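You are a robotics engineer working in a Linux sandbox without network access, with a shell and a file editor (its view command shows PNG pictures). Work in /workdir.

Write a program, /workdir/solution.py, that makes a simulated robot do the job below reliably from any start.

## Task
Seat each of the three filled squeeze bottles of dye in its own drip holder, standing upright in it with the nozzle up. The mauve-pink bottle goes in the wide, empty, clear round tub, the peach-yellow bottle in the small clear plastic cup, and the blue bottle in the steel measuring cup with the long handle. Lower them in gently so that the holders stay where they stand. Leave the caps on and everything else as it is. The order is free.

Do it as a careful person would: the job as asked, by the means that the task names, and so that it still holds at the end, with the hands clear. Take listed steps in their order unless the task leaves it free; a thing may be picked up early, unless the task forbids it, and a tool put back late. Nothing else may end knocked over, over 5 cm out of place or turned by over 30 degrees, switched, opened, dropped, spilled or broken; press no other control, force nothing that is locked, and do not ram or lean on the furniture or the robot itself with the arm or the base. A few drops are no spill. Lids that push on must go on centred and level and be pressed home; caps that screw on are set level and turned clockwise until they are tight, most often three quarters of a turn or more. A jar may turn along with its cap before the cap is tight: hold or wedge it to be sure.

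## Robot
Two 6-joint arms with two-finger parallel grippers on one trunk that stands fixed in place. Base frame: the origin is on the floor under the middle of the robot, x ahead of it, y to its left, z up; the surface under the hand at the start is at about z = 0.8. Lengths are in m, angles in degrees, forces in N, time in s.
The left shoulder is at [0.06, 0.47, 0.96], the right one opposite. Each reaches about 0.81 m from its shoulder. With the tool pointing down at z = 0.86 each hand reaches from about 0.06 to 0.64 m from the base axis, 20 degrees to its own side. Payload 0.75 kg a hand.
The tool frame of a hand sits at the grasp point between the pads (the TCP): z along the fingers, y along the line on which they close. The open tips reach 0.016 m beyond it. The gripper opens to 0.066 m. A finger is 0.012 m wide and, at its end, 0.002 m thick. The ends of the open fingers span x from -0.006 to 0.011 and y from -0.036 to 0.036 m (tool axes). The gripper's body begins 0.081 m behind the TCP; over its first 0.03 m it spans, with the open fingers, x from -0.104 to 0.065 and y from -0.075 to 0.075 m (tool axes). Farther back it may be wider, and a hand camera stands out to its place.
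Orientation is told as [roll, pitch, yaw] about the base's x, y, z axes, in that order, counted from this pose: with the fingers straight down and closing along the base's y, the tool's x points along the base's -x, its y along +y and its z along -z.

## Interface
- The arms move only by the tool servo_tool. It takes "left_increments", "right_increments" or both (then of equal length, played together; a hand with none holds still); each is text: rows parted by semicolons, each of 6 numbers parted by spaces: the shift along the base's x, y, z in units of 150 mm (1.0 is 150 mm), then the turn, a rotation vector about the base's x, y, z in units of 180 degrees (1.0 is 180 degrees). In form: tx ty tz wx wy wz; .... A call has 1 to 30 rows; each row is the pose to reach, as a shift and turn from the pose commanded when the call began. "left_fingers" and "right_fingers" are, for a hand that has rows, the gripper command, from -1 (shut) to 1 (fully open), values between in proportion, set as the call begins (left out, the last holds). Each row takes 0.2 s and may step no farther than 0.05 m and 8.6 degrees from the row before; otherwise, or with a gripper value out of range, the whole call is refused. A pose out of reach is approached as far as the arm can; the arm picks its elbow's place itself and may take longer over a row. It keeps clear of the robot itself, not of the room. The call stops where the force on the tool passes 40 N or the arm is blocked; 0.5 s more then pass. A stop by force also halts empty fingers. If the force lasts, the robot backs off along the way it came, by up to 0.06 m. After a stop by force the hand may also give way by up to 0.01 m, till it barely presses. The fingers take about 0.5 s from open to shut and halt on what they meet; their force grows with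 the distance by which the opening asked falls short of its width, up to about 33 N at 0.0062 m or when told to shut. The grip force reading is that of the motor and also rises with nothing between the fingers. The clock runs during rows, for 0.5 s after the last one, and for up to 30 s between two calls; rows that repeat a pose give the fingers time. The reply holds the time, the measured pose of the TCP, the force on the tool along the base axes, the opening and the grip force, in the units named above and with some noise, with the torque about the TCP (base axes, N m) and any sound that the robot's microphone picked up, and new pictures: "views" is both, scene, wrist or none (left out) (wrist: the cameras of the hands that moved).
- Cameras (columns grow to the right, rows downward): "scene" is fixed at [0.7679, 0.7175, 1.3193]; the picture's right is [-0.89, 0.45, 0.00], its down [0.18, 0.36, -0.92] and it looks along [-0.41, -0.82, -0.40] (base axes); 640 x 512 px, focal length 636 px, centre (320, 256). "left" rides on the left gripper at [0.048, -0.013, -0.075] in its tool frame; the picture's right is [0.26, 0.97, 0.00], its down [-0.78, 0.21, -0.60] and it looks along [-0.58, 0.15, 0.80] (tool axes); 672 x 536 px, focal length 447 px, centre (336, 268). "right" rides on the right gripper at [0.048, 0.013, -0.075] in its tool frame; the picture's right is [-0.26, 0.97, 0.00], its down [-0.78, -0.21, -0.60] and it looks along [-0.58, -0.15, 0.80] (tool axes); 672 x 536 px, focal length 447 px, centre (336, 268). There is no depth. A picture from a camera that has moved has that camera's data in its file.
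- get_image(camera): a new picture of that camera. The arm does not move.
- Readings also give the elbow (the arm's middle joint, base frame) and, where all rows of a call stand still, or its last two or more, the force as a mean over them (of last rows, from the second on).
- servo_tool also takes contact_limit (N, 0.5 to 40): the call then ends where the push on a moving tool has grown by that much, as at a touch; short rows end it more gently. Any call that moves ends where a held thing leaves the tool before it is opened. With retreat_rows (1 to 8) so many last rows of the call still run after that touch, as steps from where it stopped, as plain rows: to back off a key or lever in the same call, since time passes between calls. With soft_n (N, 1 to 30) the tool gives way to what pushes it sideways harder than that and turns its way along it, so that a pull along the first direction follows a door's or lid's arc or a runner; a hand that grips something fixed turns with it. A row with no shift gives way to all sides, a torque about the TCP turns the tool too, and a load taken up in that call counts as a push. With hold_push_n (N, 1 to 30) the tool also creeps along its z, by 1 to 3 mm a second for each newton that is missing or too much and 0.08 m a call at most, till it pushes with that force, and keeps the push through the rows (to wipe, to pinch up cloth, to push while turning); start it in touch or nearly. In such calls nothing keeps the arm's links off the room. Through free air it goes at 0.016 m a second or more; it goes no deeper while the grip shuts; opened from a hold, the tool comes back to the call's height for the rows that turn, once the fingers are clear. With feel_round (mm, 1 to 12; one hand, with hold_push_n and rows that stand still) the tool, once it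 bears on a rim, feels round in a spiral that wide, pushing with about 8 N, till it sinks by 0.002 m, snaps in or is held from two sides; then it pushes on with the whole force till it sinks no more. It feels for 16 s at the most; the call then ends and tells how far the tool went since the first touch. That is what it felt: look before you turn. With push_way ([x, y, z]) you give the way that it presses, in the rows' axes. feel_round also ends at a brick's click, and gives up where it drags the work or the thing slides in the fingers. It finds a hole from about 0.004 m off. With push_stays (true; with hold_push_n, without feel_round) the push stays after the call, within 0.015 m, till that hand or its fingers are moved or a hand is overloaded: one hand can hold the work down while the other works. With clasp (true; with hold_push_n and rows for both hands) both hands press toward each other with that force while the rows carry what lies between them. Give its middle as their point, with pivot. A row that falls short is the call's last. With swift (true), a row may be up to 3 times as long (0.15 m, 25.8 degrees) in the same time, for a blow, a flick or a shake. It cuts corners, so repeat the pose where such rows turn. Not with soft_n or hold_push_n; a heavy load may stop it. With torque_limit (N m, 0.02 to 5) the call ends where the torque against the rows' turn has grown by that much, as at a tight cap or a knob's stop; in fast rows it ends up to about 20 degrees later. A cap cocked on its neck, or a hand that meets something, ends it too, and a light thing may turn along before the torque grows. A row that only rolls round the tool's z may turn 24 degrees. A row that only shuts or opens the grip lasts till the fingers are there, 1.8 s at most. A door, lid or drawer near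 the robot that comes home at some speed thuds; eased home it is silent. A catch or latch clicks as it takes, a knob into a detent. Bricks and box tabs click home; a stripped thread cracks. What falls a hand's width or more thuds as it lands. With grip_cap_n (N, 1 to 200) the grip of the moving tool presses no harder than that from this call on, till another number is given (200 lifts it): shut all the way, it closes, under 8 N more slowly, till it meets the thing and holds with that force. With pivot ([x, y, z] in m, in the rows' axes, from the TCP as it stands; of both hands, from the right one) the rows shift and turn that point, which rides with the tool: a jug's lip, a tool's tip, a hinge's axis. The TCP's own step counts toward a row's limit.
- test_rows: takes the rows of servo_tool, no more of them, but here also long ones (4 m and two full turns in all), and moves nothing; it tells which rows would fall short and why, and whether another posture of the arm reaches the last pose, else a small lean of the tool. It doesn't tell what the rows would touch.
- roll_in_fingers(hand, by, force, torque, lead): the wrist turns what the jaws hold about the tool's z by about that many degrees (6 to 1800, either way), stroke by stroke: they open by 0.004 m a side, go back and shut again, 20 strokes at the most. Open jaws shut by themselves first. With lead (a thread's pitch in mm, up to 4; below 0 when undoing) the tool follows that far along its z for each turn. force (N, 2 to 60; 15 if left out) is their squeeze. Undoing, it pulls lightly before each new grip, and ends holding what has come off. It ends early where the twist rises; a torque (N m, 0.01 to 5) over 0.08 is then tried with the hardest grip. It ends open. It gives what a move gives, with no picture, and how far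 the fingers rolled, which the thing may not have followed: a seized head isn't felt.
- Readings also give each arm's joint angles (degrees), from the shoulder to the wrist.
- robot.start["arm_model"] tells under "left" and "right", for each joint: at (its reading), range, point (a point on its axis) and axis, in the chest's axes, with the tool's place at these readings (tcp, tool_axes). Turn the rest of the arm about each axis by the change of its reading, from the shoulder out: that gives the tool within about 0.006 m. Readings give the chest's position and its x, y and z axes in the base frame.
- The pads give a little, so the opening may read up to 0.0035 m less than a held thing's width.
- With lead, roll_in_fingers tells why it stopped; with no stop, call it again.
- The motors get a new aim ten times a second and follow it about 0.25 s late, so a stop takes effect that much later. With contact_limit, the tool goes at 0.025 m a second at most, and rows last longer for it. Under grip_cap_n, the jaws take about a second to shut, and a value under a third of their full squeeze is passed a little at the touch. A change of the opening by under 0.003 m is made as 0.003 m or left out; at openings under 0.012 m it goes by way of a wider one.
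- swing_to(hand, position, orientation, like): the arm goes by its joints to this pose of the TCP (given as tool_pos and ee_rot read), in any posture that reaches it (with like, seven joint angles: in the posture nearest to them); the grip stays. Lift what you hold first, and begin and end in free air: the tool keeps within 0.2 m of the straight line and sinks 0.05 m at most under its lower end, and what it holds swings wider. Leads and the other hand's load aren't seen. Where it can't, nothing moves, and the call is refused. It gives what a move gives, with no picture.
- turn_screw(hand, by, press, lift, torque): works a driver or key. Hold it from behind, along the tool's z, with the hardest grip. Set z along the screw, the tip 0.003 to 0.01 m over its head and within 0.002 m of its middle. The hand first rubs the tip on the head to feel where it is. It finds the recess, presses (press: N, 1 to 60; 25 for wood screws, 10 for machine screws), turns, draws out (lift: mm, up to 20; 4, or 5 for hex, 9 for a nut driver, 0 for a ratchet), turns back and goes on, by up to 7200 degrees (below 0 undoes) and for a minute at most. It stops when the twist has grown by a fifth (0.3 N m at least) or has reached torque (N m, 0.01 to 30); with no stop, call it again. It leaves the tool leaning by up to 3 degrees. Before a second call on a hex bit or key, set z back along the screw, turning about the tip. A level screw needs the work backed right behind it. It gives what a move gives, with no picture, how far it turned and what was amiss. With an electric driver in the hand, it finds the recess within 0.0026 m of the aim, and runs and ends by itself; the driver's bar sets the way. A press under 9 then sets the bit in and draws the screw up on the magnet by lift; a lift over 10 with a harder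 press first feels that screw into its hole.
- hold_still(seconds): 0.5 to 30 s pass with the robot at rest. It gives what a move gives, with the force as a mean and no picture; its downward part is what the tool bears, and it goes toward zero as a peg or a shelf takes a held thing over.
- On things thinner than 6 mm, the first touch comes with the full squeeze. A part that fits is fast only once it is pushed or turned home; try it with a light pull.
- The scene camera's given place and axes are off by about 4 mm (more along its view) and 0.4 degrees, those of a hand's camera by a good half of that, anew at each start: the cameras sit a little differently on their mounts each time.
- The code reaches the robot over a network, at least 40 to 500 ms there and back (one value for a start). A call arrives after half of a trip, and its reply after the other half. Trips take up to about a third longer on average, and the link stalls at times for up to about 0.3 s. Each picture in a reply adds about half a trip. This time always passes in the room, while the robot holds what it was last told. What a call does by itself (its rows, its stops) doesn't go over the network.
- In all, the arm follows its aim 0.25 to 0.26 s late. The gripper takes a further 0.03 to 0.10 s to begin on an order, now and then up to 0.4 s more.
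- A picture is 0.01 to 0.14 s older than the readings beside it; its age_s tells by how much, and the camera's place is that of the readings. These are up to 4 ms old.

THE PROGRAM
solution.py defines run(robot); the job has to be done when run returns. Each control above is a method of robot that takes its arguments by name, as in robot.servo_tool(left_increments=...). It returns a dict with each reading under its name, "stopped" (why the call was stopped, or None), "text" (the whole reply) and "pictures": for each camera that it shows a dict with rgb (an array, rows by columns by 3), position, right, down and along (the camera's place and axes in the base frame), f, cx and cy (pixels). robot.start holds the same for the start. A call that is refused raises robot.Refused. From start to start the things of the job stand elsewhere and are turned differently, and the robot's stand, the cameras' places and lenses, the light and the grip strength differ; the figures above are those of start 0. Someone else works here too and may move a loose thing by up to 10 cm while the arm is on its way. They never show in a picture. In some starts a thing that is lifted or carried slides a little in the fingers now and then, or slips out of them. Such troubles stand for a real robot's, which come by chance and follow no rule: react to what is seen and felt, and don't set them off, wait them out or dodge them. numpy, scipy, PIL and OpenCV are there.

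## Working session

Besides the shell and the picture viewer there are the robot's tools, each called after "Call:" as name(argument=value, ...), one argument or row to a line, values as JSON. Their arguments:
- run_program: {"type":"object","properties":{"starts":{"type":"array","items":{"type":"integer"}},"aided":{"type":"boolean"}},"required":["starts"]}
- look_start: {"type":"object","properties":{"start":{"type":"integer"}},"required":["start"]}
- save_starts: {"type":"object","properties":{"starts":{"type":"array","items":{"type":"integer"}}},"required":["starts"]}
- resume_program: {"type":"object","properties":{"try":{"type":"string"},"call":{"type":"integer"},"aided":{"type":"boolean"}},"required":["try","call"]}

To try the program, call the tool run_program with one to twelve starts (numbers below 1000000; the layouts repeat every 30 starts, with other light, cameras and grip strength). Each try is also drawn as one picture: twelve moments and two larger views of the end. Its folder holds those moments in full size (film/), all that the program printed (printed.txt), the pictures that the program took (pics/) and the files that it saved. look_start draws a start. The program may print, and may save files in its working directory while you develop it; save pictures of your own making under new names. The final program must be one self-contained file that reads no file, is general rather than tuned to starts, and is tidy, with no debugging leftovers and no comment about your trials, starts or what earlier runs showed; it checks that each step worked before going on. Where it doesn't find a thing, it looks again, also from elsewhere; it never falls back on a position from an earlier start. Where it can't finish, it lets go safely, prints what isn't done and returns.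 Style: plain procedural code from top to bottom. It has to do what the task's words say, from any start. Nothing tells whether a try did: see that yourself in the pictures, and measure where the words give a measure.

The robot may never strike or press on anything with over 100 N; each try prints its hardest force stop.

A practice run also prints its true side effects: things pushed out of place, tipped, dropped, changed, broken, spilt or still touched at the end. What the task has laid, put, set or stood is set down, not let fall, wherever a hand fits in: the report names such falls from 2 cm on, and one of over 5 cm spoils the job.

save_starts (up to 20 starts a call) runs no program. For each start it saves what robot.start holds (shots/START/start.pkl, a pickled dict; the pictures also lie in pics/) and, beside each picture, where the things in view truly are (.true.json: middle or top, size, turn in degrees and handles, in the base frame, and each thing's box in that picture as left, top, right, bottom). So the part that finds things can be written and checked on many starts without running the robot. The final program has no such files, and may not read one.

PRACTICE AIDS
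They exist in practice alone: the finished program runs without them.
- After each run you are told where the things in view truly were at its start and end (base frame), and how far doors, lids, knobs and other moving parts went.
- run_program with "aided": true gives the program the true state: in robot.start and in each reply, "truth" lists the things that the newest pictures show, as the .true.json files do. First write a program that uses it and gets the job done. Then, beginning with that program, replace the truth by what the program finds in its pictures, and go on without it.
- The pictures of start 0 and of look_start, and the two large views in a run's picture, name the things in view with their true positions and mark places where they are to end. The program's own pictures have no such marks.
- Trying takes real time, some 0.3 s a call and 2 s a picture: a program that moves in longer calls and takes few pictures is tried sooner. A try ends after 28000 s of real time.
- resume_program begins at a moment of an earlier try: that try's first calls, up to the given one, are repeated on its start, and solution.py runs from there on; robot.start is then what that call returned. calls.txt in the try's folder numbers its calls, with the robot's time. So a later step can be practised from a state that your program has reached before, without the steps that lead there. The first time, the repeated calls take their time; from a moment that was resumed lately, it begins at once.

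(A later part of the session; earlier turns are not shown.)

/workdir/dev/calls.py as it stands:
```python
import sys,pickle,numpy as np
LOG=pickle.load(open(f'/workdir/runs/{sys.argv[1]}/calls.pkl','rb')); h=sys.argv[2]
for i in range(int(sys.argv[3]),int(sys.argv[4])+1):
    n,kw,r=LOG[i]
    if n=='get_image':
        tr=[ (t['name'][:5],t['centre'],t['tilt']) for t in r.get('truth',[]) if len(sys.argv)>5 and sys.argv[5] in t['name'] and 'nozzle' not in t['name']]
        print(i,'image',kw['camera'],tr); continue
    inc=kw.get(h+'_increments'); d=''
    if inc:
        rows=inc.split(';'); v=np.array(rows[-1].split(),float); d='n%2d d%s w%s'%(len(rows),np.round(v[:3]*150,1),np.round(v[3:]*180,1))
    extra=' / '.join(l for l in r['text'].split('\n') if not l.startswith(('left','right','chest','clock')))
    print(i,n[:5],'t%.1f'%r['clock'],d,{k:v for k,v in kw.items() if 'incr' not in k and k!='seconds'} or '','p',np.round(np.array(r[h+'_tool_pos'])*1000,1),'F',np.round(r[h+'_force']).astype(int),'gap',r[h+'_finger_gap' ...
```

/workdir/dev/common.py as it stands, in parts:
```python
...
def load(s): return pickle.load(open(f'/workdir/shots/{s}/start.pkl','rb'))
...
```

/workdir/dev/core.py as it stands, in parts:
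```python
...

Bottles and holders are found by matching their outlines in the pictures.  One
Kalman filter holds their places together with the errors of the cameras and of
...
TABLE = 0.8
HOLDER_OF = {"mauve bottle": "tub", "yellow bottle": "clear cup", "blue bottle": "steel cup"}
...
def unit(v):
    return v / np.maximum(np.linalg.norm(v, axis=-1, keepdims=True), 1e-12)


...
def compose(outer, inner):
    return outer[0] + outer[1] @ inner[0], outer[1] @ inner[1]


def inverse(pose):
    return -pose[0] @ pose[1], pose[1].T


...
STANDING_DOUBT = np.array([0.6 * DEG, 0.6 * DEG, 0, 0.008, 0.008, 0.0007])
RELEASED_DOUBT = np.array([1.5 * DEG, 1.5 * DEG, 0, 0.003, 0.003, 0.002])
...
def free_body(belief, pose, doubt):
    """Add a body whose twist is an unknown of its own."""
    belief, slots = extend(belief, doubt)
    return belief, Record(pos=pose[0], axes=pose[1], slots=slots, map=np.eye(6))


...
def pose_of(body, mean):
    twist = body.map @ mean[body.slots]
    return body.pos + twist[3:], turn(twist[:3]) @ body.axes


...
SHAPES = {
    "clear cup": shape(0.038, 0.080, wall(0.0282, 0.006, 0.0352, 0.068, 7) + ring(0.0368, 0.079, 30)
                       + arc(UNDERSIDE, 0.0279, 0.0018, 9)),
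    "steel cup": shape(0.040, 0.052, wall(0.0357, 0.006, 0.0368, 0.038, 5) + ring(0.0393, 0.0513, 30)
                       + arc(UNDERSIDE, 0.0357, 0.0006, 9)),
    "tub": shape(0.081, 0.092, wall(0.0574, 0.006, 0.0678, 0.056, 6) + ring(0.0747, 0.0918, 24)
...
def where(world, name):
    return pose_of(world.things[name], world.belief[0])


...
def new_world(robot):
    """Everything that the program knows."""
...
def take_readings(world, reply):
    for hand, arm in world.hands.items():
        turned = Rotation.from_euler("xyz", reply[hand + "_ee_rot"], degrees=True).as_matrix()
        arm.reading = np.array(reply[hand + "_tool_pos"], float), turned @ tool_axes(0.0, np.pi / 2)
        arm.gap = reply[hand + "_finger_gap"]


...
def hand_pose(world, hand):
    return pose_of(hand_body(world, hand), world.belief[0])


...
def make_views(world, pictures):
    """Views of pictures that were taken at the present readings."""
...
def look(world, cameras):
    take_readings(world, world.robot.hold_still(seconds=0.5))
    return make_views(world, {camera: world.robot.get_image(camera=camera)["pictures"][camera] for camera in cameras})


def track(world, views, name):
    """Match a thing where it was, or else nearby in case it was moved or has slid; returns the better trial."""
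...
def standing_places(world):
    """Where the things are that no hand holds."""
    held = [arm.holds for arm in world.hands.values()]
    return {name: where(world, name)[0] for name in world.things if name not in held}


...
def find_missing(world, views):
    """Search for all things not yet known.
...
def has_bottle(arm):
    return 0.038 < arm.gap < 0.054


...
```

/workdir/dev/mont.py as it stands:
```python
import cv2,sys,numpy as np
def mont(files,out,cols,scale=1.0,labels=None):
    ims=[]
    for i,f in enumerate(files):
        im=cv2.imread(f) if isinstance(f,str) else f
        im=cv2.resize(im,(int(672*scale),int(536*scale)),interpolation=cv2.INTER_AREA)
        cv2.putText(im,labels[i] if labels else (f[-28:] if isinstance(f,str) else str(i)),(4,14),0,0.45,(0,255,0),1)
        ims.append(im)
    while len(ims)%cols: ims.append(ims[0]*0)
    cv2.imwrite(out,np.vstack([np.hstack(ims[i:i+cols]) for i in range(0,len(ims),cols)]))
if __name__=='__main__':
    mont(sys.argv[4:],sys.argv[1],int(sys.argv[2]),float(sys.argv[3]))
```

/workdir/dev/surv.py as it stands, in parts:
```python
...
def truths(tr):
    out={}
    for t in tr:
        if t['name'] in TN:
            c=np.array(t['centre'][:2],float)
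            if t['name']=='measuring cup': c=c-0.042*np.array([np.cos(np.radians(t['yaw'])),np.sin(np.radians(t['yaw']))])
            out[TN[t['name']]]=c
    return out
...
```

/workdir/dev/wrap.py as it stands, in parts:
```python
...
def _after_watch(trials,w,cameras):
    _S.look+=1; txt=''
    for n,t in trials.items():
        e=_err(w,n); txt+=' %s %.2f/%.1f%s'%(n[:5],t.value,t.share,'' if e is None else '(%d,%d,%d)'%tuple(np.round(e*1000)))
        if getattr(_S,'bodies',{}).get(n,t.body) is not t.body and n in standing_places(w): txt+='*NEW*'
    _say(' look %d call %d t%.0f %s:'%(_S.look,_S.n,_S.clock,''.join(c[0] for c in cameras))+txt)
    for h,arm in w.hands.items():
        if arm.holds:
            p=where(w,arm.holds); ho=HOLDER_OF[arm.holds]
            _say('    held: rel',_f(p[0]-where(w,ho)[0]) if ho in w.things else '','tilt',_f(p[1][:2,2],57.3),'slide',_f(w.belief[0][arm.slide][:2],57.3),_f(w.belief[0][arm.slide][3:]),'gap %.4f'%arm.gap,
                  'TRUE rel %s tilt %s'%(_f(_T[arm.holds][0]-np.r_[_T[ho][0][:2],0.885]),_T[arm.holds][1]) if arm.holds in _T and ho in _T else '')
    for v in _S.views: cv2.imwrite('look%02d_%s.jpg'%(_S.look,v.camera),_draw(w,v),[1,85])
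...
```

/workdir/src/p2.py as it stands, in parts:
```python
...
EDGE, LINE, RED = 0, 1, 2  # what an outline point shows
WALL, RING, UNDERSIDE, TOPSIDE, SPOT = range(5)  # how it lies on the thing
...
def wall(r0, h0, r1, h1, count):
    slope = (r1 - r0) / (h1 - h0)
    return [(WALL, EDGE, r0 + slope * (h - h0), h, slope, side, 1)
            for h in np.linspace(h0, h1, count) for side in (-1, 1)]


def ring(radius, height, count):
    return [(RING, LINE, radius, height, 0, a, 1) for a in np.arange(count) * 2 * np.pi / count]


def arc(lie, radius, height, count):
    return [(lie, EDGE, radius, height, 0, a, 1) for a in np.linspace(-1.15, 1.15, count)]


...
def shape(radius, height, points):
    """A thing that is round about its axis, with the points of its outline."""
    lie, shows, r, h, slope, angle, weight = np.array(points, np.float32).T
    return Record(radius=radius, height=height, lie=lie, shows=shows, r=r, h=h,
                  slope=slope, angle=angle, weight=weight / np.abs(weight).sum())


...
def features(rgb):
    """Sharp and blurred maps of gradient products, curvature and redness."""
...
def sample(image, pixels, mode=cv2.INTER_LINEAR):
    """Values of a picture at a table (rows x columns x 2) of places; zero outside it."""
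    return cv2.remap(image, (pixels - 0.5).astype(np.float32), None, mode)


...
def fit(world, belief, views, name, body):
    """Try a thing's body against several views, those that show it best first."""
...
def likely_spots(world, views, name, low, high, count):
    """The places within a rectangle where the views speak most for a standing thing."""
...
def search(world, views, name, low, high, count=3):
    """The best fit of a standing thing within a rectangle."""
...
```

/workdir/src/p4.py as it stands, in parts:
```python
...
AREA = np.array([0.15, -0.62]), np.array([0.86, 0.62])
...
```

```bash
cd /workdir && python3 dev/calls.py 008_start33 left 33 46 fuchsia; python3 dev/calls.py 007_start12 right 104 114 ;  cat dev/surv.py dev/surv2.py dev/common.py
```

```text
33 servo t69.3 n10 d[ -7.6 -34.  -35.3] w[0.2 0.6 0.2]  p [353.1 311.2 923. ] F [3 2 6] gap 0.0659 0.1 
34 servo t71.3 n 2 d[0. 0. 0.] w[0. 0. 0.] {'left_fingers': -1, 'grip_cap_n': 15} p [352.1 310.6 921.8] F [5 2 4] gap 0.0483 13.5 
35 servo t77.7   p [351.9 310.3 921.8] F [3 2 4] gap 0.0483 13.5 
36 hold_ t78.8   p [351.9 310.3 921.8] F [3 1 4] gap 0.0483 13.6 
37 image right [('fuchs', [0.348, 0.309, 0.885], 0)]
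38 image scene [('fuchs', [0.348, 0.309, 0.885], 0)]
39 servo t82.4 n12 d[ -2.9   0.3 126.1] w[-0.5 -0.5 -0.6]  p [ 347.   309.7 1013.1] F [ 0 -1 -1] gap 0.0192 0.0 stopped in row 9 (left hand): the held thing left the tool; the commanded pose is now the measured one
40 hold_ t83.5   p [ 347.1  309.7 1013.1] F [ 0 -1 -1] gap 0.0096 18.9 
41 image right [('fuchs', [0.347, 0.308, 0.885], 1)]
42 image scene [('fuchs', [0.347, 0.308, 0.885], 1)]
43 hold_ t85.2   p [ 347.1  309.7 1013.1] F [ 0 -1  0] gap 0.0096 19.4 
44 image left [('fuchs', [0.347, 0.308, 0.885], 1)]
45 image right [('fuchs', [0.347, 0.308, 0.885], 1)]
46 image scene [('fuchs', [0.347, 0.308, 0.885], 1)]
104 servo t179.0 n 2 d[ 1.  -3.1 -4.4] w[-0.3  0.3  0. ]  p [ 441.1 -266.1  929. ] F [1 4 5] gap 0.0661 0.0 
105 servo t180.8 n 2 d[0. 0. 0.] w[0. 0. 0.] {'right_fingers': -1, 'grip_cap_n': 15} p [ 441.3 -266.3  928.2] F [0 2 5] gap 0.0479 12.9 
106 servo t187.3   p [ 441.5 -266.4  928.2] F [0 2 5] gap 0.0479 13.5 
107 hold_ t188.6   p [ 441.6 -266.5  928.1] F [-1  1  5] gap 0.0479 13.2 
108 image left []
109 image scene []
110 servo t193.1 n12 d[  0.8  -3.7 128.9] w[-0.9 -0.9 -2. ]  p [ 442.5 -270.3 1019.1] F [1 2 2] gap 0.0092 15.2 stopped in row 9 (right hand): the held thing left the tool; the commanded pose is now the measured one
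111 hold_ t194.4   p [ 442.5 -270.3 1019. ] F [1 2 2] gap 0.0088 14.3 
112 image left []
113 image scene []
114 hold_ t196.7   p [ 442.5 -270.4 1019. ] F [2 2 1] gap 0.0088 14.0 
import sys,time,pickle,glob
sys.path.insert(0,'/workdir/dev')
from common import *
from core import *
TN={'fuchsia dye bottle':'mauve bottle','yellow dye bottle':'yellow bottle','turquoise dye bottle':'blue bottle','clean dye tub':'tub','clear mixing cup':'clear cup','measuring cup':'steel cup','round dye tub':'other tub'}
def truths(tr):
    out={}
    for t in tr:
        if t['name'] in TN:
            c=np.array(t['centre'][:2],float)
            if t['name']=='measuring cup': c=c-0.042*np.array([np.cos(np.radians(t['yaw'])),np.sin(np.radians(t['yaw']))])
            out[TN[t['name']]]=c
    return out
def load_survey(path):
    LOG=pickle.load(open(path,'rb'))
    w=new_world(Record(start=LOG[0][0])); views=[]
    for r,p in LOG:
        take_readings(w,r); views+=make_views(w,p)
    T={}
    for r,p in LOG:
        if r.get('truth'): T.update(truths(r['truth']))
    return w,views,T,LOG
def draw(w,v,names=None):
    im=v.rgb[...,::-1].copy(); m=w.belief[0]
    for n,b in w.things.items():
        pose=pose_of(b,m); f=shape_of(n)
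        pts,px,nr,ex=outline(v,pose_of(v.body,m),f,pose[0][None],pose[1][None,:,2])
        seen=ex&in_sight(shade_for(w,m,v,n),pts,px)
        for q,s,e in zip(px[0],seen[0],ex[0]):
            if e and np.abs(q).max()<2000: cv2.circle(im,(int((q[0]-.5)*16),int((q[1]-.5)*16)),20,(0,255,0) if s else (0,0,255),-1,cv2.LINE_AA,4)
    return im
if __name__=='__main__':
    for s in sys.argv[2:]:
        w,views,T,LOG=load_survey(f'/workdir/runs/{sys.argv[1]}_start{s}/log.pkl')
        print('start',s)
        low,high=np.array([0.17,-0.6]),np.array([0.85,0.6])
        for n in ['clear cup','tub','steel cup','b0','b1','b2']:
            t0=time.time(); tr=search(w,views,n,low,high)
            p=pose_of(tr.body,tr.belief[0])
            near=min(T,key=lambda k:np.linalg.norm(T[k]-p[0][:2]))
            if n!='b3': accept(w,n,tr)
            print('  %-10s val %.2f share %.1f ratio %.2f n %d  %-14s err %s col %.2f  t %.1f'%(n,tr.value,tr.share,tr.value/max(tr.share,.01),len(tr.cameras),near,np.round((p[0][:2]-T[near])*1000,1),dye_colour(w,views,n,p) if n[0]=='b' else 0,time.time()-t0))
        print('  final',{n:np.round((where(w,n)[0][:2]-min(T.values(),key=lambda c:np.linalg.norm(c-where(w,n)[0][:2])))*1000,1).tolist() for n in w.things})
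        import mont; mont.mont([draw(w,v) for v in views],f'/workdir/view/surv{s}.png',4,0.7)
from surv import *
import mont
for a in sys.argv[1:]:
    s=int(a); w,views,T,LOG=load_survey(f'/workdir/runs/{"004" if s<10 else "005"}_start{s}/log.pkl')
    low,high=np.array([0.17,-0.6]),np.array([0.85,0.6]); out=[]
    for n in ['clear cup','tub','steel cup','b0','b1','b2']:
        tr=search(w,views,n,low,high); accept(w,n,tr); out.append((n,tr))
    txt=''
    for n,tr in out:
        p=where(w,n); near=min(T,key=lambda k:np.linalg.norm(T[k]-p[0][:2]))
        txt+=' | %s %.1f/%.2f %s'%(near[:6] if near==n or n[0]=='b' else '!!'+near,tr.value,tr.value/max(tr.share,.01),np.round((p[0][:2]-T[near])*1000).astype(int))+(' c%.2f'%dye_colour(w,views,n,p) if n[0]=='b' else '')
    print(s,txt,flush=True)
    mont.mont([draw(w,v) for v in views],f'/workdir/view/surv{s}.png',4,0.7)
import json,pickle,glob,os,sys
import numpy as np, cv2
from scipy.spatial.transform import Rotation as Rot
from scipy.optimize import least_squares
np.set_printoptions(precision=4,suppress=True,linewidth=160)
def load(s): return pickle.load(open(f'/workdir/shots/{s}/start.pkl','rb'))
def truth(s,c): return json.load(open(f'/workdir/shots/{s}/pics/000_{c}.true.json'))['things']
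def camR(p): return np.array([p['right'],p['down'],p['along']]).T
def proj(p,X,R=None,t=None):
    R=camR(p) if R is None else R; t=p['position'] if t is None else t
    c=(np.asarray(X)-t)@R
    return np.stack([p['cx']+p['f']*c[...,0]/c[...,2],p['cy']+p['f']*c[...,1]/c[...,2]],-1)
```

```bash
cd /workdir && cut -c1-200 runs/007_start3/diag.txt | head -24; cd dev && python3 mont.py ../view/a.png 2 1.0 ../runs/007_start3/look05_right.jpg ../runs/007_start3/look05_scene.jpg; ls ../runs/007_start3/pics | head -50
```

```text
survey call 22 {'tub': ('[623.0 307.6]', '[-1.1 -4.7 -0.1]'), 'clear cup': ('[573.7 -240.4]', '[-3.3 -3.5 0.4]'), 'steel cup': ('[598.5 8.2]', '[-1.7 -4.5 -0.0]'), 'yellow bottle': ('[388.9 -231.1]', 
PLAN ('mauve bottle', 'left', 'pitch 45', 'cost 1.21')
 look 1 call 26 t58 ls: tub 0.03/0.8(-2,-4,0) clear 1.09/2.0(-4,-3,0) steel 0.63/1.4(-2,-4,0) yello 0.81/1.4(-4,-1,0) mauve 0.67/1.4(-1,-2,0) blue  0.67/1.4(-3,-2,0)
 look 2 call 31 t64 ls: tub 0.09/0.8(-3,-4,0) clear 1.05/2.0(-4,-3,0) steel 0.55/1.3(-2,-4,0) yello 0.61/1.0(-4,-1,0) mauve 0.64/1.4(-1,-2,0) blue  0.48/0.9(-3,-2,0)
 take -> True call 35 gaps [0.0476, 0.0661]
 post_lookout -> True call 37 gaps [0.0473, 0.0661]
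 look 3 call 40 t81 rs: tub 0.42/1.6(-3,-4,0) clear 0.61/1.0(-4,-3,0) steel 0.39/1.0(-2,-4,0) yello 0.62/1.0(-4,-1,0) blue  0.49/0.9(-3,-2,0) mauve 0.47/0.9(-1,-2,0)
    held: rel [-274.2 -1.3 0.1] tilt [0.1 0.0] slide [0.1 -0.0] [0.1 0.0 0.4] gap 0.0473 TRUE rel [-276.0 -3.0 0.0] tilt 0
 look 4 call 45 t87 rs: tub 0.24/1.6(-3,-4,0) clear 0.61/1.0(-4,-2,0) steel 0.38/1.0(-2,-3,0) yello 0.62/1.0(-4,-1,0) blue  0.48/0.9(-3,-2,0) mauve 0.15/0.4(-1,-1,-1)
    held: rel [-273.5 0.5 125.3] tilt [-0.2 -0.6] slide [-0.1 0.6] [-0.1 0.1 -0.3] gap 0.0473 TRUE rel [-276.0 -3.0 126.0] tilt 0
 look 5 call 49 t96 rs: tub 0.24/1.6(-3,-4,0) clear 0.61/1.0(-4,-2,0) steel 0.39/1.0(-2,-4,0) yello 0.62/1.0(-4,-1,0) blue  0.47/0.9(-3,-2,0) mauve 0.91/1.9(0,-2,-1)
    held: rel [1.1 7.4 129.4] tilt [-1.0 -1.8] slide [0.4 -0.1] [-0.3 0.1 0.5] gap 0.0473 TRUE rel [-3.0 3.0 131.0] tilt 2
 lower -> False call 49 gaps [0.0473, 0.0661]
 post_lookout -> True call 49 gaps [0.0473, 0.0661]
 look 6 call 52 t98 rs: tub 0.25/1.6(-3,-4,0) clear 0.61/1.0(-4,-2,0) steel 0.40/1.0(-2,-4,0) yello 0.62/1.0(-4,-1,0) blue  0.48/0.9(-3,-2,0) mauve 0.90/1.9(0,-2,-1)
    held: rel [1.9 7.5 129.8] tilt [-1.3 -2.1] slide [0.7 0.0] [-0.3 0.2 0.6] gap 0.0473 TRUE rel [-3.0 3.0 131.0] tilt 2
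 look 7 call 56 t101 rs: tub 0.24/1.6(-3,-4,0) clear 0.61/1.0(-4,-2,0) steel 0.40/1.0(-2,-4,0) yello 0.62/1.0(-4,-1,0) blue  0.48/0.9(-3,-2,0) mauve 0.87/1.9(0,-2,-1)
    held: rel [1.9 6.8 128.4] tilt [-0.8 -0.7] slide [0.9 0.0] [-0.4 0.1 0.1] gap 0.0473 TRUE rel [-2.0 4.0 130.0] tilt 0
 look 8 call 60 t105 rs: tub 0.25/1.6(-3,-4,0) clear 0.61/1.0(-4,-2,0) steel 0.39/1.0(-2,-4,0) yello 0.62/1.0(-4,-1,0) blue  0.48/0.9(-3,-2,0) mauve 0.88/1.9(0,-2,-1)
    held: rel [2.1 2.4 128.3] tilt [-0.6 -0.4] slide [1.1 0.1] [-0.5 0.0 0.2] gap 0.0473 TRUE rel [-1.0 0.0 130.0] tilt 0
 lower -> False call 60 gaps [0.0473, 0.0661]
 post_lookout -> True call 60 gaps [0.0473, 0.0661]
 look 9 call 63 t107 rs: tub 0.24/1.6(-3,-4,0) clear 0.61/1.0(-4,-2,0) steel 0.40/1.0(-2,-4,0) yello 0.62/1.0(-4,-1,0) blue  0.48/0.9(-3,-2,0) mauve 0.88/1.9(-1,-2,-1)
    held: rel [2.1 2.1 127.7] tilt [-0.7 -0.4] slide [1.1 0.1] [-0.3 -0.1 0.0] gap 0.0473 TRUE rel [-1.0 0.0 129.0] tilt 0
000_left.json
000_left.png
000_right.json
000_right.png
000_scene.json
000_scene.png
007_left.json
007_left.png
010_left.json
010_left.png
014_left.json
014_left.png
018_right.json
018_right.png
022_right.json
022_right.png
025_right.json
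025_right.png
028_scene.json
028_scene.png
032_left.json
032_left.png
033_scene.json
033_scene.png
038_left.json
038_left.png
039_scene.json
039_scene.png
049_right.json
049_right.png
050_scene.json
050_scene.png
055_right.json
055_right.png
056_scene.json
056_scene.png
060_right.json
060_right.png
061_scene.json
061_scene.png
063_right.json
063_right.png
064_scene.json
064_scene.png
067_right.json
067_right.png
068_scene.json
068_scene.png
071_right.json
071_right.png
```

View /workdir/view/a.png

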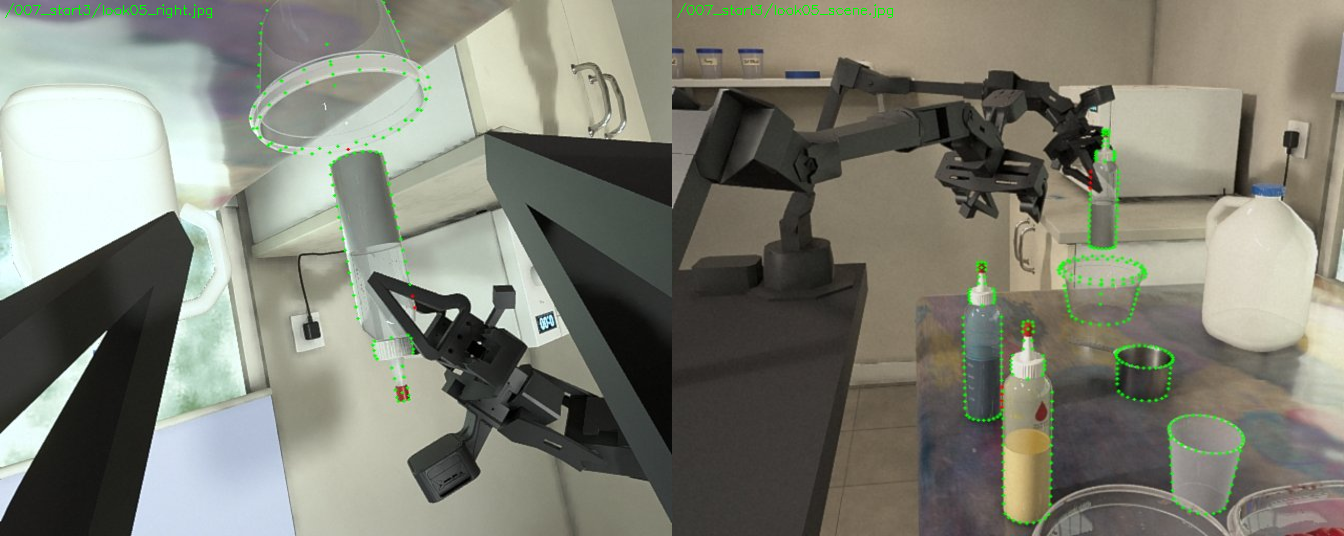

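```bash
cd /workdir && cat > dev/replay.py <<'E'
"""Perception-only replay of a recorded try: yields the world and the views at each look."""
import sys,pickle,glob,os,time
sys.path.insert(0,'/workdir/dev')
from common import *
import core
from core import *
from surv import truths,draw
def pictures_of(run):
    fs=sorted(glob.glob(f'/workdir/runs/{run}/pics/*.png'))
    return fs
def load_run(run):
    LOG=pickle.load(open(f'/workdir/runs/{run}/calls.pkl','rb')); fs=pictures_of(run)
    rgb=lambda f: cv2.imread(f)[...,::-1].copy()
    for f in fs[:3]: LOG[0][2]['pictures'][f.split('_')[-1][:-4]]['rgb']=rgb(f)
    ims=[r for n,kw,r in LOG if n=='get_image']
    assert len(ims)==len(fs)-3,(len(ims),len(fs))
    for r,f in zip(ims,fs[3:]): r['pictures'][f.split('_')[-1][:-4]]['rgb']=rgb(f)
    return LOG
def replay(run,on_look,n_survey=7):
    LOG=load_run(run); w=new_world(Record(start=LOG[0][2])); views=make_views(w,LOG[0][2]['pictures']); i=1; looks=0; T={}
    while i<len(LOG):
        n,kw,r=LOG[i]; take_readings(w,r); i+=1
        if n=='hold_still':
            pics={}
            while i<len(LOG) and LOG[i][0]=='get_image':
                pics.update(LOG[i][2]['pictures']); T.update(truths(LOG[i][2].get('truth') or [])); i+=1
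            v=make_views(w,pics); looks+=1
            if looks<=n_survey:
                views+=v
                if looks==n_survey: find_missing(w,views); on_look(w,views,None,T,i)
                continue
            standing=standing_places(w)
            trials={name:track(w,v,name) for name in sorted(w.things,key=lambda name:name not in standing)}
            for hand,arm in w.hands.items():
                if arm.holds: arm.load=compose(inverse(hand_pose(w,hand)),where(w,arm.holds))
            if on_look(w,v,trials,T,i)=='stop': return w
        for hand,arm in w.hands.items():
            if kw.get(hand+'_fingers')==-1 and has_bottle(arm):
                tool=hand_pose(w,hand); b=min(HOLDER_OF,key=lambda b:np.linalg.norm(where(w,b)[0][:2]-tool[0][:2]))
                foot,axes=compose(inverse(tool),where(w,b)); spine,across=unit(axes[:,2]*[1,0,1]),np.array([0.,1,0])
                arm.grip=foot*[1,0,1],np.c_[np.cross(across,spine),across,spine]; arm.holds,arm.load,arm.slide=b,arm.grip,None
            if kw.get(hand+'_fingers')==1 and arm.holds:
                foot=compose(hand_pose(w,hand),arm.load)[0]
                w.belief,w.things[arm.holds]=free_body(w.belief,(np.r_[foot[:2],TABLE+0.004],np.eye(3)),RELEASED_DOUBT); arm.holds=arm.load=None
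    return w
E
cat > dev/tub1.py <<'E'
from replay import *
import copy
out=[]
def grab(run):
    def on(w,v,trials,T,i):
        for h,arm in w.hands.items():
            if arm.holds and trials:
                ho=HOLDER_OF[arm.holds]; rel=where(w,arm.holds)[0]-where(w,ho)[0]
                if np.linalg.norm(rel[:2])<0.03 and rel[2]>SHAPES[ho].height and (run,ho) not in [(o[0],o[1]) for o in out]:
                    vs=[Record(**{k:x for k,x in vars(a).items() if k!='maps'}) for a in v]
                    out.append((run,ho,Record(belief=w.belief,things=dict(w.things),hands=copy.deepcopy(w.hands),scene=w.scene),vs,trials[ho].value,trials[ho].share))
                    print(run,ho,'%.2f/%.1f'%(trials[ho].value,trials[ho].share),flush=True)
    replay(run,on)
runs=sorted(f.split('/')[3] for f in glob.glob('/workdir/runs/00[78]_start*/calls.pkl'))
for r in runs[int(sys.argv[1])::2]: grab(r)
pickle.dump(out,open(f'/workdir/dev/over{sys.argv[1]}.pkl','wb'))
E
rm -f dev/cal.pkl dev/cal2.pkl; cd dev; export OMP_NUM_THREADS=1 OPENBLAS_NUM_THREADS=1; (timeout 560 python3 tub1.py 0 > t0.txt 2>&1 &) ; timeout 560 python3 tub1.py 1 > t1.txt 2>&1; sleep 15; cat t0.txt t1.txt | awk '{printf "%s %s %s %s | ", $1,$2,$3,$4} NR%4==0{print ""}'
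```

```text
007_start10 steel cup 0.67/1.9 | 007_start10 tub 0.59/1.3  | 007_start10 clear cup 1.26/2.0 | 007_start12 tub 0.67/1.4  | 
007_start2 clear cup 1.11/1.9 | 007_start2 steel cup 0.66/2.0 | 007_start2 tub 0.59/1.3  | 007_start4 clear cup 1.11/1.9 | 
007_start4 tub 0.60/1.3  | 007_start4 steel cup 0.68/2.0 | 007_start6 tub 0.40/1.4  | 007_start6 clear cup 1.20/1.9 | 
007_start6 steel cup 0.73/2.0 | 007_start8 tub 0.79/1.5  | 007_start8 steel cup 0.76/2.0 | 007_start8 clear cup 0.55/1.3 | 
008_start14 tub 0.46/1.5  | 008_start14 clear cup 1.24/2.0 | 008_start14 steel cup 0.63/1.9 | 008_start16 tub 0.73/1.5  | 
008_start16 steel cup 0.60/2.0 | 008_start16 clear cup 0.89/1.6 | 008_start18 clear cup 1.11/1.9 | 008_start18 steel cup 0.66/1.9 | 
008_start18 tub 0.72/1.6  | 008_start30 clear cup 1.14/2.0 | 008_start30 steel cup 0.80/2.0 | 008_start32 tub 0.66/1.5  | 
008_start32 clear cup 1.18/1.9 | 008_start32 steel cup 0.77/1.9 | 008_start34 tub 0.73/1.5  | 008_start34 clear cup 1.22/2.0 | 
008_start34 steel cup 0.64/1.9 | 007_start11 tub 0.71/1.5  | 007_start11 clear cup 1.11/2.0 | 007_start11 steel cup 0.72/2.0 | 
007_start13 tub 0.58/1.2  | 007_start13 clear cup 1.15/1.8 | 007_start13 steel cup 0.70/1.9 | 007_start3 tub 0.24/1.6  | 
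007_start5 tub 0.65/1.3  | 007_start5 steel cup 0.68/2.0 | 007_start5 clear cup 1.28/2.0 | 007_start7 tub 0.55/1.6  | 
007_start7 clear cup 1.16/1.9 | 007_start7 steel cup 0.43/1.3 | 007_start9 tub 0.71/1.5  | 007_start9 clear cup 1.27/2.0 | 
007_start9 steel cup 0.79/2.0 | 008_start15 tub 0.70/1.4  | 008_start15 clear cup 0.92/2.0 | 008_start15 steel cup 0.55/1.6 | 
008_start17 tub 0.63/1.5  | 008_start17 clear cup 0.85/2.0 | 008_start17 steel cup 0.68/1.9 | 008_start19 tub 0.64/1.5  | 
008_start19 clear cup 0.99/1.9 | 008_start31 clear cup 1.00/2.0 | 008_start31 steel cup 0.45/1.3 | 008_start31 tub 0.61/1.4  | 
008_start35 steel cup 0.78/2.0 | 008_start35 tub 0.53/1.2  | 008_start35 clear cup 1.27/2.0 | 
```

```bash
cd /workdir/dev && cat > tub2.py <<'E'
from replay import *
D=pickle.load(open('over0.pkl','rb'))+pickle.load(open('over1.pkl','rb'))
def make(mode):
    def contrast(view, pixels, normals, shows, blurred=False):
        nx, ny = normals[..., 0], normals[..., 1]
        xx, xy, yy = nx * nx, 2 * nx * ny, ny * ny
        t = sample(view.maps.blurred if blurred else view.maps.sharp, pixels)
        across = np.maximum(t[..., 0] * xx + t[..., 1] * xy + t[..., 2] * yy, 0)
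        strength = np.sqrt(across) - np.sqrt(np.maximum(t[..., 0] + t[..., 2] - across, 0))
        if not blurred and (shows == LINE).any():
            c = sample(view.maps.curvature, pixels)
            across = c[..., 0] * xx + c[..., 1] * xy + c[..., 2] * yy
            a={0:across,1:np.maximum(across,-0.5*across),2:across,3:np.abs(across)}[mode]
            line=2 * (a - np.abs(c[..., 0] + c[..., 2] - across))
            if mode==2: line=np.maximum(line,0.5*strength)
            strength = np.where(shows == LINE, line, strength)
        return np.maximum(strength, 0), np.minimum(t[..., 3], 1)
    return contrast
res={m:[] for m in range(4)}
for run,ho,w,vs,val,sh in D:
    if ho!=sys.argv[1]: continue
    w.random=np.random.default_rng(0)
    for v in vs: v.maps=features(v.rgb)
    foot=where(w,ho)[0]; txt=''
    for m in range(4):
        core.contrast=make(m)
        t=fit(w,w.belief,vs,ho,w.things[ho])
        fs=[f for f in likely_spots(w,vs,ho,foot[:2]-0.12,foot[:2]+0.12,8) if np.linalg.norm(f-foot)>0.03][:3]
        tr=[]
        for f in fs:
            b,body=free_body(w.belief,(f,np.eye(3)),STANDING_DOUBT); x=fit(w,b,vs,ho,body)
            if np.linalg.norm(pose_of(body,x.belief[0])[0]-foot)>0.012: tr.append(x.value)
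        res[m].append((t.value/t.share,max(tr,default=0)/t.share)); txt+='  %.2f (%.2f)'%res[m][-1]
    print(run,txt)
for m in res: a=np.array(res[m]); print(m,a.mean(0),a[:,0].min(),a[:,1].max())
E
export OMP_NUM_THREADS=1; python3 tub2.py tub
```

```text
007_start10   0.45 (0.00)  0.46 (0.00)  0.46 (0.00)  0.47 (0.00)
007_start12   0.47 (0.00)  0.48 (0.00)  0.48 (0.00)  0.48 (0.00)
007_start2   0.44 (0.00)  0.45 (0.00)  0.46 (0.00)  0.46 (0.00)
007_start4   0.45 (0.00)  0.46 (0.00)  0.48 (0.00)  0.47 (0.00)
007_start6   0.28 (0.00)  0.31 (0.00)  0.32 (0.00)  0.33 (0.00)
007_start8   0.52 (0.00)  0.51 (0.00)  0.53 (0.00)  0.52 (0.00)
008_start14   0.30 (0.00)  0.31 (0.00)  0.32 (0.00)  0.32 (0.00)
008_start16   0.48 (0.00)  0.50 (0.00)  0.49 (0.00)  0.51 (0.00)
008_start18   0.45 (0.00)  0.46 (0.00)  0.47 (0.00)  0.46 (0.00)
008_start32   0.45 (0.00)  0.45 (0.00)  0.46 (0.00)  0.46 (0.00)
008_start34   0.48 (0.00)  0.49 (0.00)  0.49 (0.00)  0.50 (0.00)
007_start11   0.48 (0.00)  0.49 (0.00)  0.50 (0.00)  0.51 (0.00)
007_start13   0.50 (0.00)  0.50 (0.00)  0.52 (0.00)  0.51 (0.00)
007_start3   0.16 (0.00)  0.18 (0.00)  0.21 (0.00)  0.25 (0.00)
007_start5   0.49 (0.00)  0.49 (0.00)  0.50 (0.00)  0.49 (0.00)
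007_start7   0.34 (0.00)  0.36 (0.00)  0.37 (0.00)  0.37 (0.00)
007_start9   0.49 (0.00)  0.49 (0.00)  0.51 (0.00)  0.49 (0.00)
008_start15   0.50 (0.00)  0.51 (0.00)  0.51 (0.00)  0.51 (0.00)
008_start17   0.41 (0.00)  0.43 (0.00)  0.45 (0.00)  0.44 (0.00)
008_start19   0.46 (0.00)  0.47 (0.00)  0.48 (0.00)  0.48 (0.00)
008_start31   0.43 (0.00)  0.46 (0.00)  0.45 (0.00)  0.49 (0.00)
008_start35   0.43 (0.00)  0.44 (0.00)  0.45 (0.00)  0.45 (0.00)
0 [0.4293 0.    ] 0.15748798007013298 0.0
1 [0.4412 0.    ] 0.18416148449781508 0.0
2 [0.4511 0.    ] 0.21156533533889316 0.0
3 [0.4529 0.    ] 0.2514134191259688 0.0
```

```bash
cd /workdir/dev && python3 - <<'E'
s=open('tub2.py').read()
s=s.replace("for m in range(4):\n        core","for m in (0,3):\n        core").replace("for m in range(4)}","for m in (0,3)}")
s=s.replace("fs=[f for f in likely_spots(w,vs,ho,foot[:2]-0.12,foot[:2]+0.12,8) if np.linalg.norm(f-foot)>0.03][:3]",
"fs=[f for lo,hi in (((-.12,-.12),(-.035,.12)),((.035,-.12),(.12,.12)),((-.035,-.12),(.035,-.035)),((-.035,.035),(.035,.12))) for f in likely_spots(w,vs,ho,foot[:2]+lo,foot[:2]+hi,2)]")
open('tub2.py','w').write(s)
E
export OMP_NUM_THREADS=1; (python3 tub2.py 'steel cup' | tail -2 > s.txt;  python3 tub2.py 'clear cup' | tail -2 >> s.txt) & python3 tub2.py tub | tail -14; wait; cat s.txt
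```

```text
008_start34   0.48 (-0.03)  0.50 (-0.00)
007_start11   0.48 (0.02)  0.51 (0.06)
007_start13   0.50 (-0.01)  0.50 (0.02)
007_start3   0.16 (-0.02)  0.25 (0.03)
007_start5   0.49 (-0.06)  0.49 (-0.01)
007_start7   0.34 (-0.08)  0.37 (-0.02)
007_start9   0.49 (0.02)  0.49 (0.06)
008_start15   0.50 (-0.01)  0.51 (0.03)
008_start17   0.41 (-0.01)  0.45 (0.04)
008_start19   0.46 (-0.00)  0.48 (0.06)
008_start31   0.43 (-0.03)  0.49 (0.01)
008_start35   0.43 (-0.09)  0.45 (0.10)
0 [ 0.4293 -0.0261] 0.15748798007013298 0.024126984179019928
3 [0.4532 0.0226] 0.2499606782327896 0.0984060215247771
0 [0.3565 0.0274] 0.298620870438 0.20958954692072193
3 [0.3704 0.072 ] 0.31571119039697565 0.22106351267956678
0 [0.5727 0.0438] 0.4208188936445596 0.12305364573310719
3 [0.5855 0.1022] 0.48258394927281995 0.2545614693482866
```

```bash
cd /workdir/dev && cat > tub3.py <<'E'
from replay import *
core.SHAPES['other tub']=shape(0.081, 0.092, wall(0.0574, 0.006, 0.0678, 0.056, 6) + ring(0.0747, 0.0918, 24) + ring(0.079, 0.0845, 25) + arc(UNDERSIDE, 0.0567, 0.002, 9))
runs=sorted(f.split('/')[3] for f in glob.glob('/workdir/runs/00[78]_start*/calls.pkl'))
class Stop(Exception): pass
for r in runs[int(sys.argv[1])::2]:
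    def on(w,v,trials,T,i):
        t0=time.time(); t=search(w,v,'other tub',*AREA); p=pose_of(t.body,t.belief[0])[0]
        print(r,'%.2f/%.1f'%(t.value,t.share),p[:2],np.round((p[:2]-T['other tub'])*1000),t.cameras,'%.1f'%(time.time()-t0),flush=True); raise Stop
    try: replay(r,on)
    except Stop: pass
E
export OMP_NUM_THREADS=1; python3 tub3.py 0 > t0.txt & python3 tub3.py 1; wait; cat t0.txt
```

```text
007_start11 1.23/3.0 [ 0.4002 -0.5018] [ 4. -1.] ['scene', 'scene', 'right', 'right'] 2.8
007_start13 2.12/4.1 [ 0.3937 -0.4011] [-2. -0.] ['scene', 'scene', 'right', 'right', 'right'] 2.5
007_start3 1.59/2.8 [ 0.4415 -0.4027] [-5. -2.] ['scene', 'scene', 'right', 'right', 'right'] 2.6
007_start5 1.66/3.0 [ 0.4467 -0.3967] [1. 4.] ['scene', 'scene', 'right', 'right', 'right'] 2.2
007_start7 1.54/3.0 [ 0.3977 -0.5005] [2. 1.] ['scene', 'scene', 'right', 'right'] 1.9
007_start9 1.80/3.9 [ 0.3986 -0.4492] [3. 2.] ['scene', 'scene', 'right', 'right', 'right', 'right'] 2.0
008_start15 1.16/2.0 [ 0.449  -0.5007] [3. 0.] ['scene', 'scene', 'right', 'right'] 2.6
008_start17 1.37/3.0 [ 0.4462 -0.5036] [ 0. -3.] ['scene', 'scene', 'right', 'right'] 2.1
008_start19 1.99/3.5 [ 0.4451 -0.402 ] [-1. -1.] ['scene', 'scene', 'right', 'right', 'right'] 2.6
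008_start31 0.98/2.7 [ 0.3996 -0.4499] [4. 1.] ['scene', 'scene', 'right', 'right', 'right'] 2.6
008_start33 1.69/3.7 [ 0.4447 -0.3958] [-1.  5.] ['scene', 'scene', 'right', 'right', 'right'] 2.5
008_start35 1.87/3.4 [ 0.4502 -0.3982] [4. 3.] ['scene', 'scene', 'right', 'right', 'right', 'left'] 2.3
007_start10 1.71/3.4 [ 0.4442 -0.5026] [-2. -2.] ['scene', 'scene', 'right', 'right', 'right'] 3.1
007_start12 0.92/2.5 [ 0.4945 -0.4951] [-1.  6.] ['scene', 'scene', 'right', 'right'] 2.6
007_start2 2.01/3.4 [ 0.3958 -0.4008] [-0.  0.] ['scene', 'scene', 'right', 'right', 'right', 'right'] 2.6
007_start4 0.93/2.2 [ 0.4018 -0.5016] [ 6. -1.] ['scene', 'scene', 'right', 'right'] 2.0
007_start6 2.18/4.0 [ 0.4528 -0.4529] [ 7. -2.] ['scene', 'scene', 'right', 'right', 'left', 'right'] 2.0
007_start8 1.00/2.2 [ 0.3993 -0.5   ] [3. 1.] ['scene', 'scene', 'right', 'right'] 2.1
008_start14 1.96/3.5 [ 0.4478 -0.454 ] [ 2. -3.] ['scene', 'scene', 'right', 'right', 'right'] 2.7
008_start16 1.11/3.2 [ 0.3962 -0.3999] [0. 1.] ['scene', 'scene', 'right', 'right', 'right'] 2.7
008_start18 1.76/3.4 [ 0.4474 -0.402 ] [ 1. -1.] ['scene', 'scene', 'right', 'right', 'right', 'left'] 2.6
008_start30 1.61/3.7 [ 0.3919 -0.3965] [-4.  4.] ['scene', 'scene', 'right', 'right', 'right'] 2.7
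008_start32 1.45/2.7 [ 0.3952 -0.4032] [-1. -2.] ['scene', 'scene', 'right', 'right', 'right'] 2.6
008_start34 1.08/2.3 [ 0.3999 -0.5025] [ 4. -2.] ['scene', 'scene', 'right', 'right'] 2.6
```

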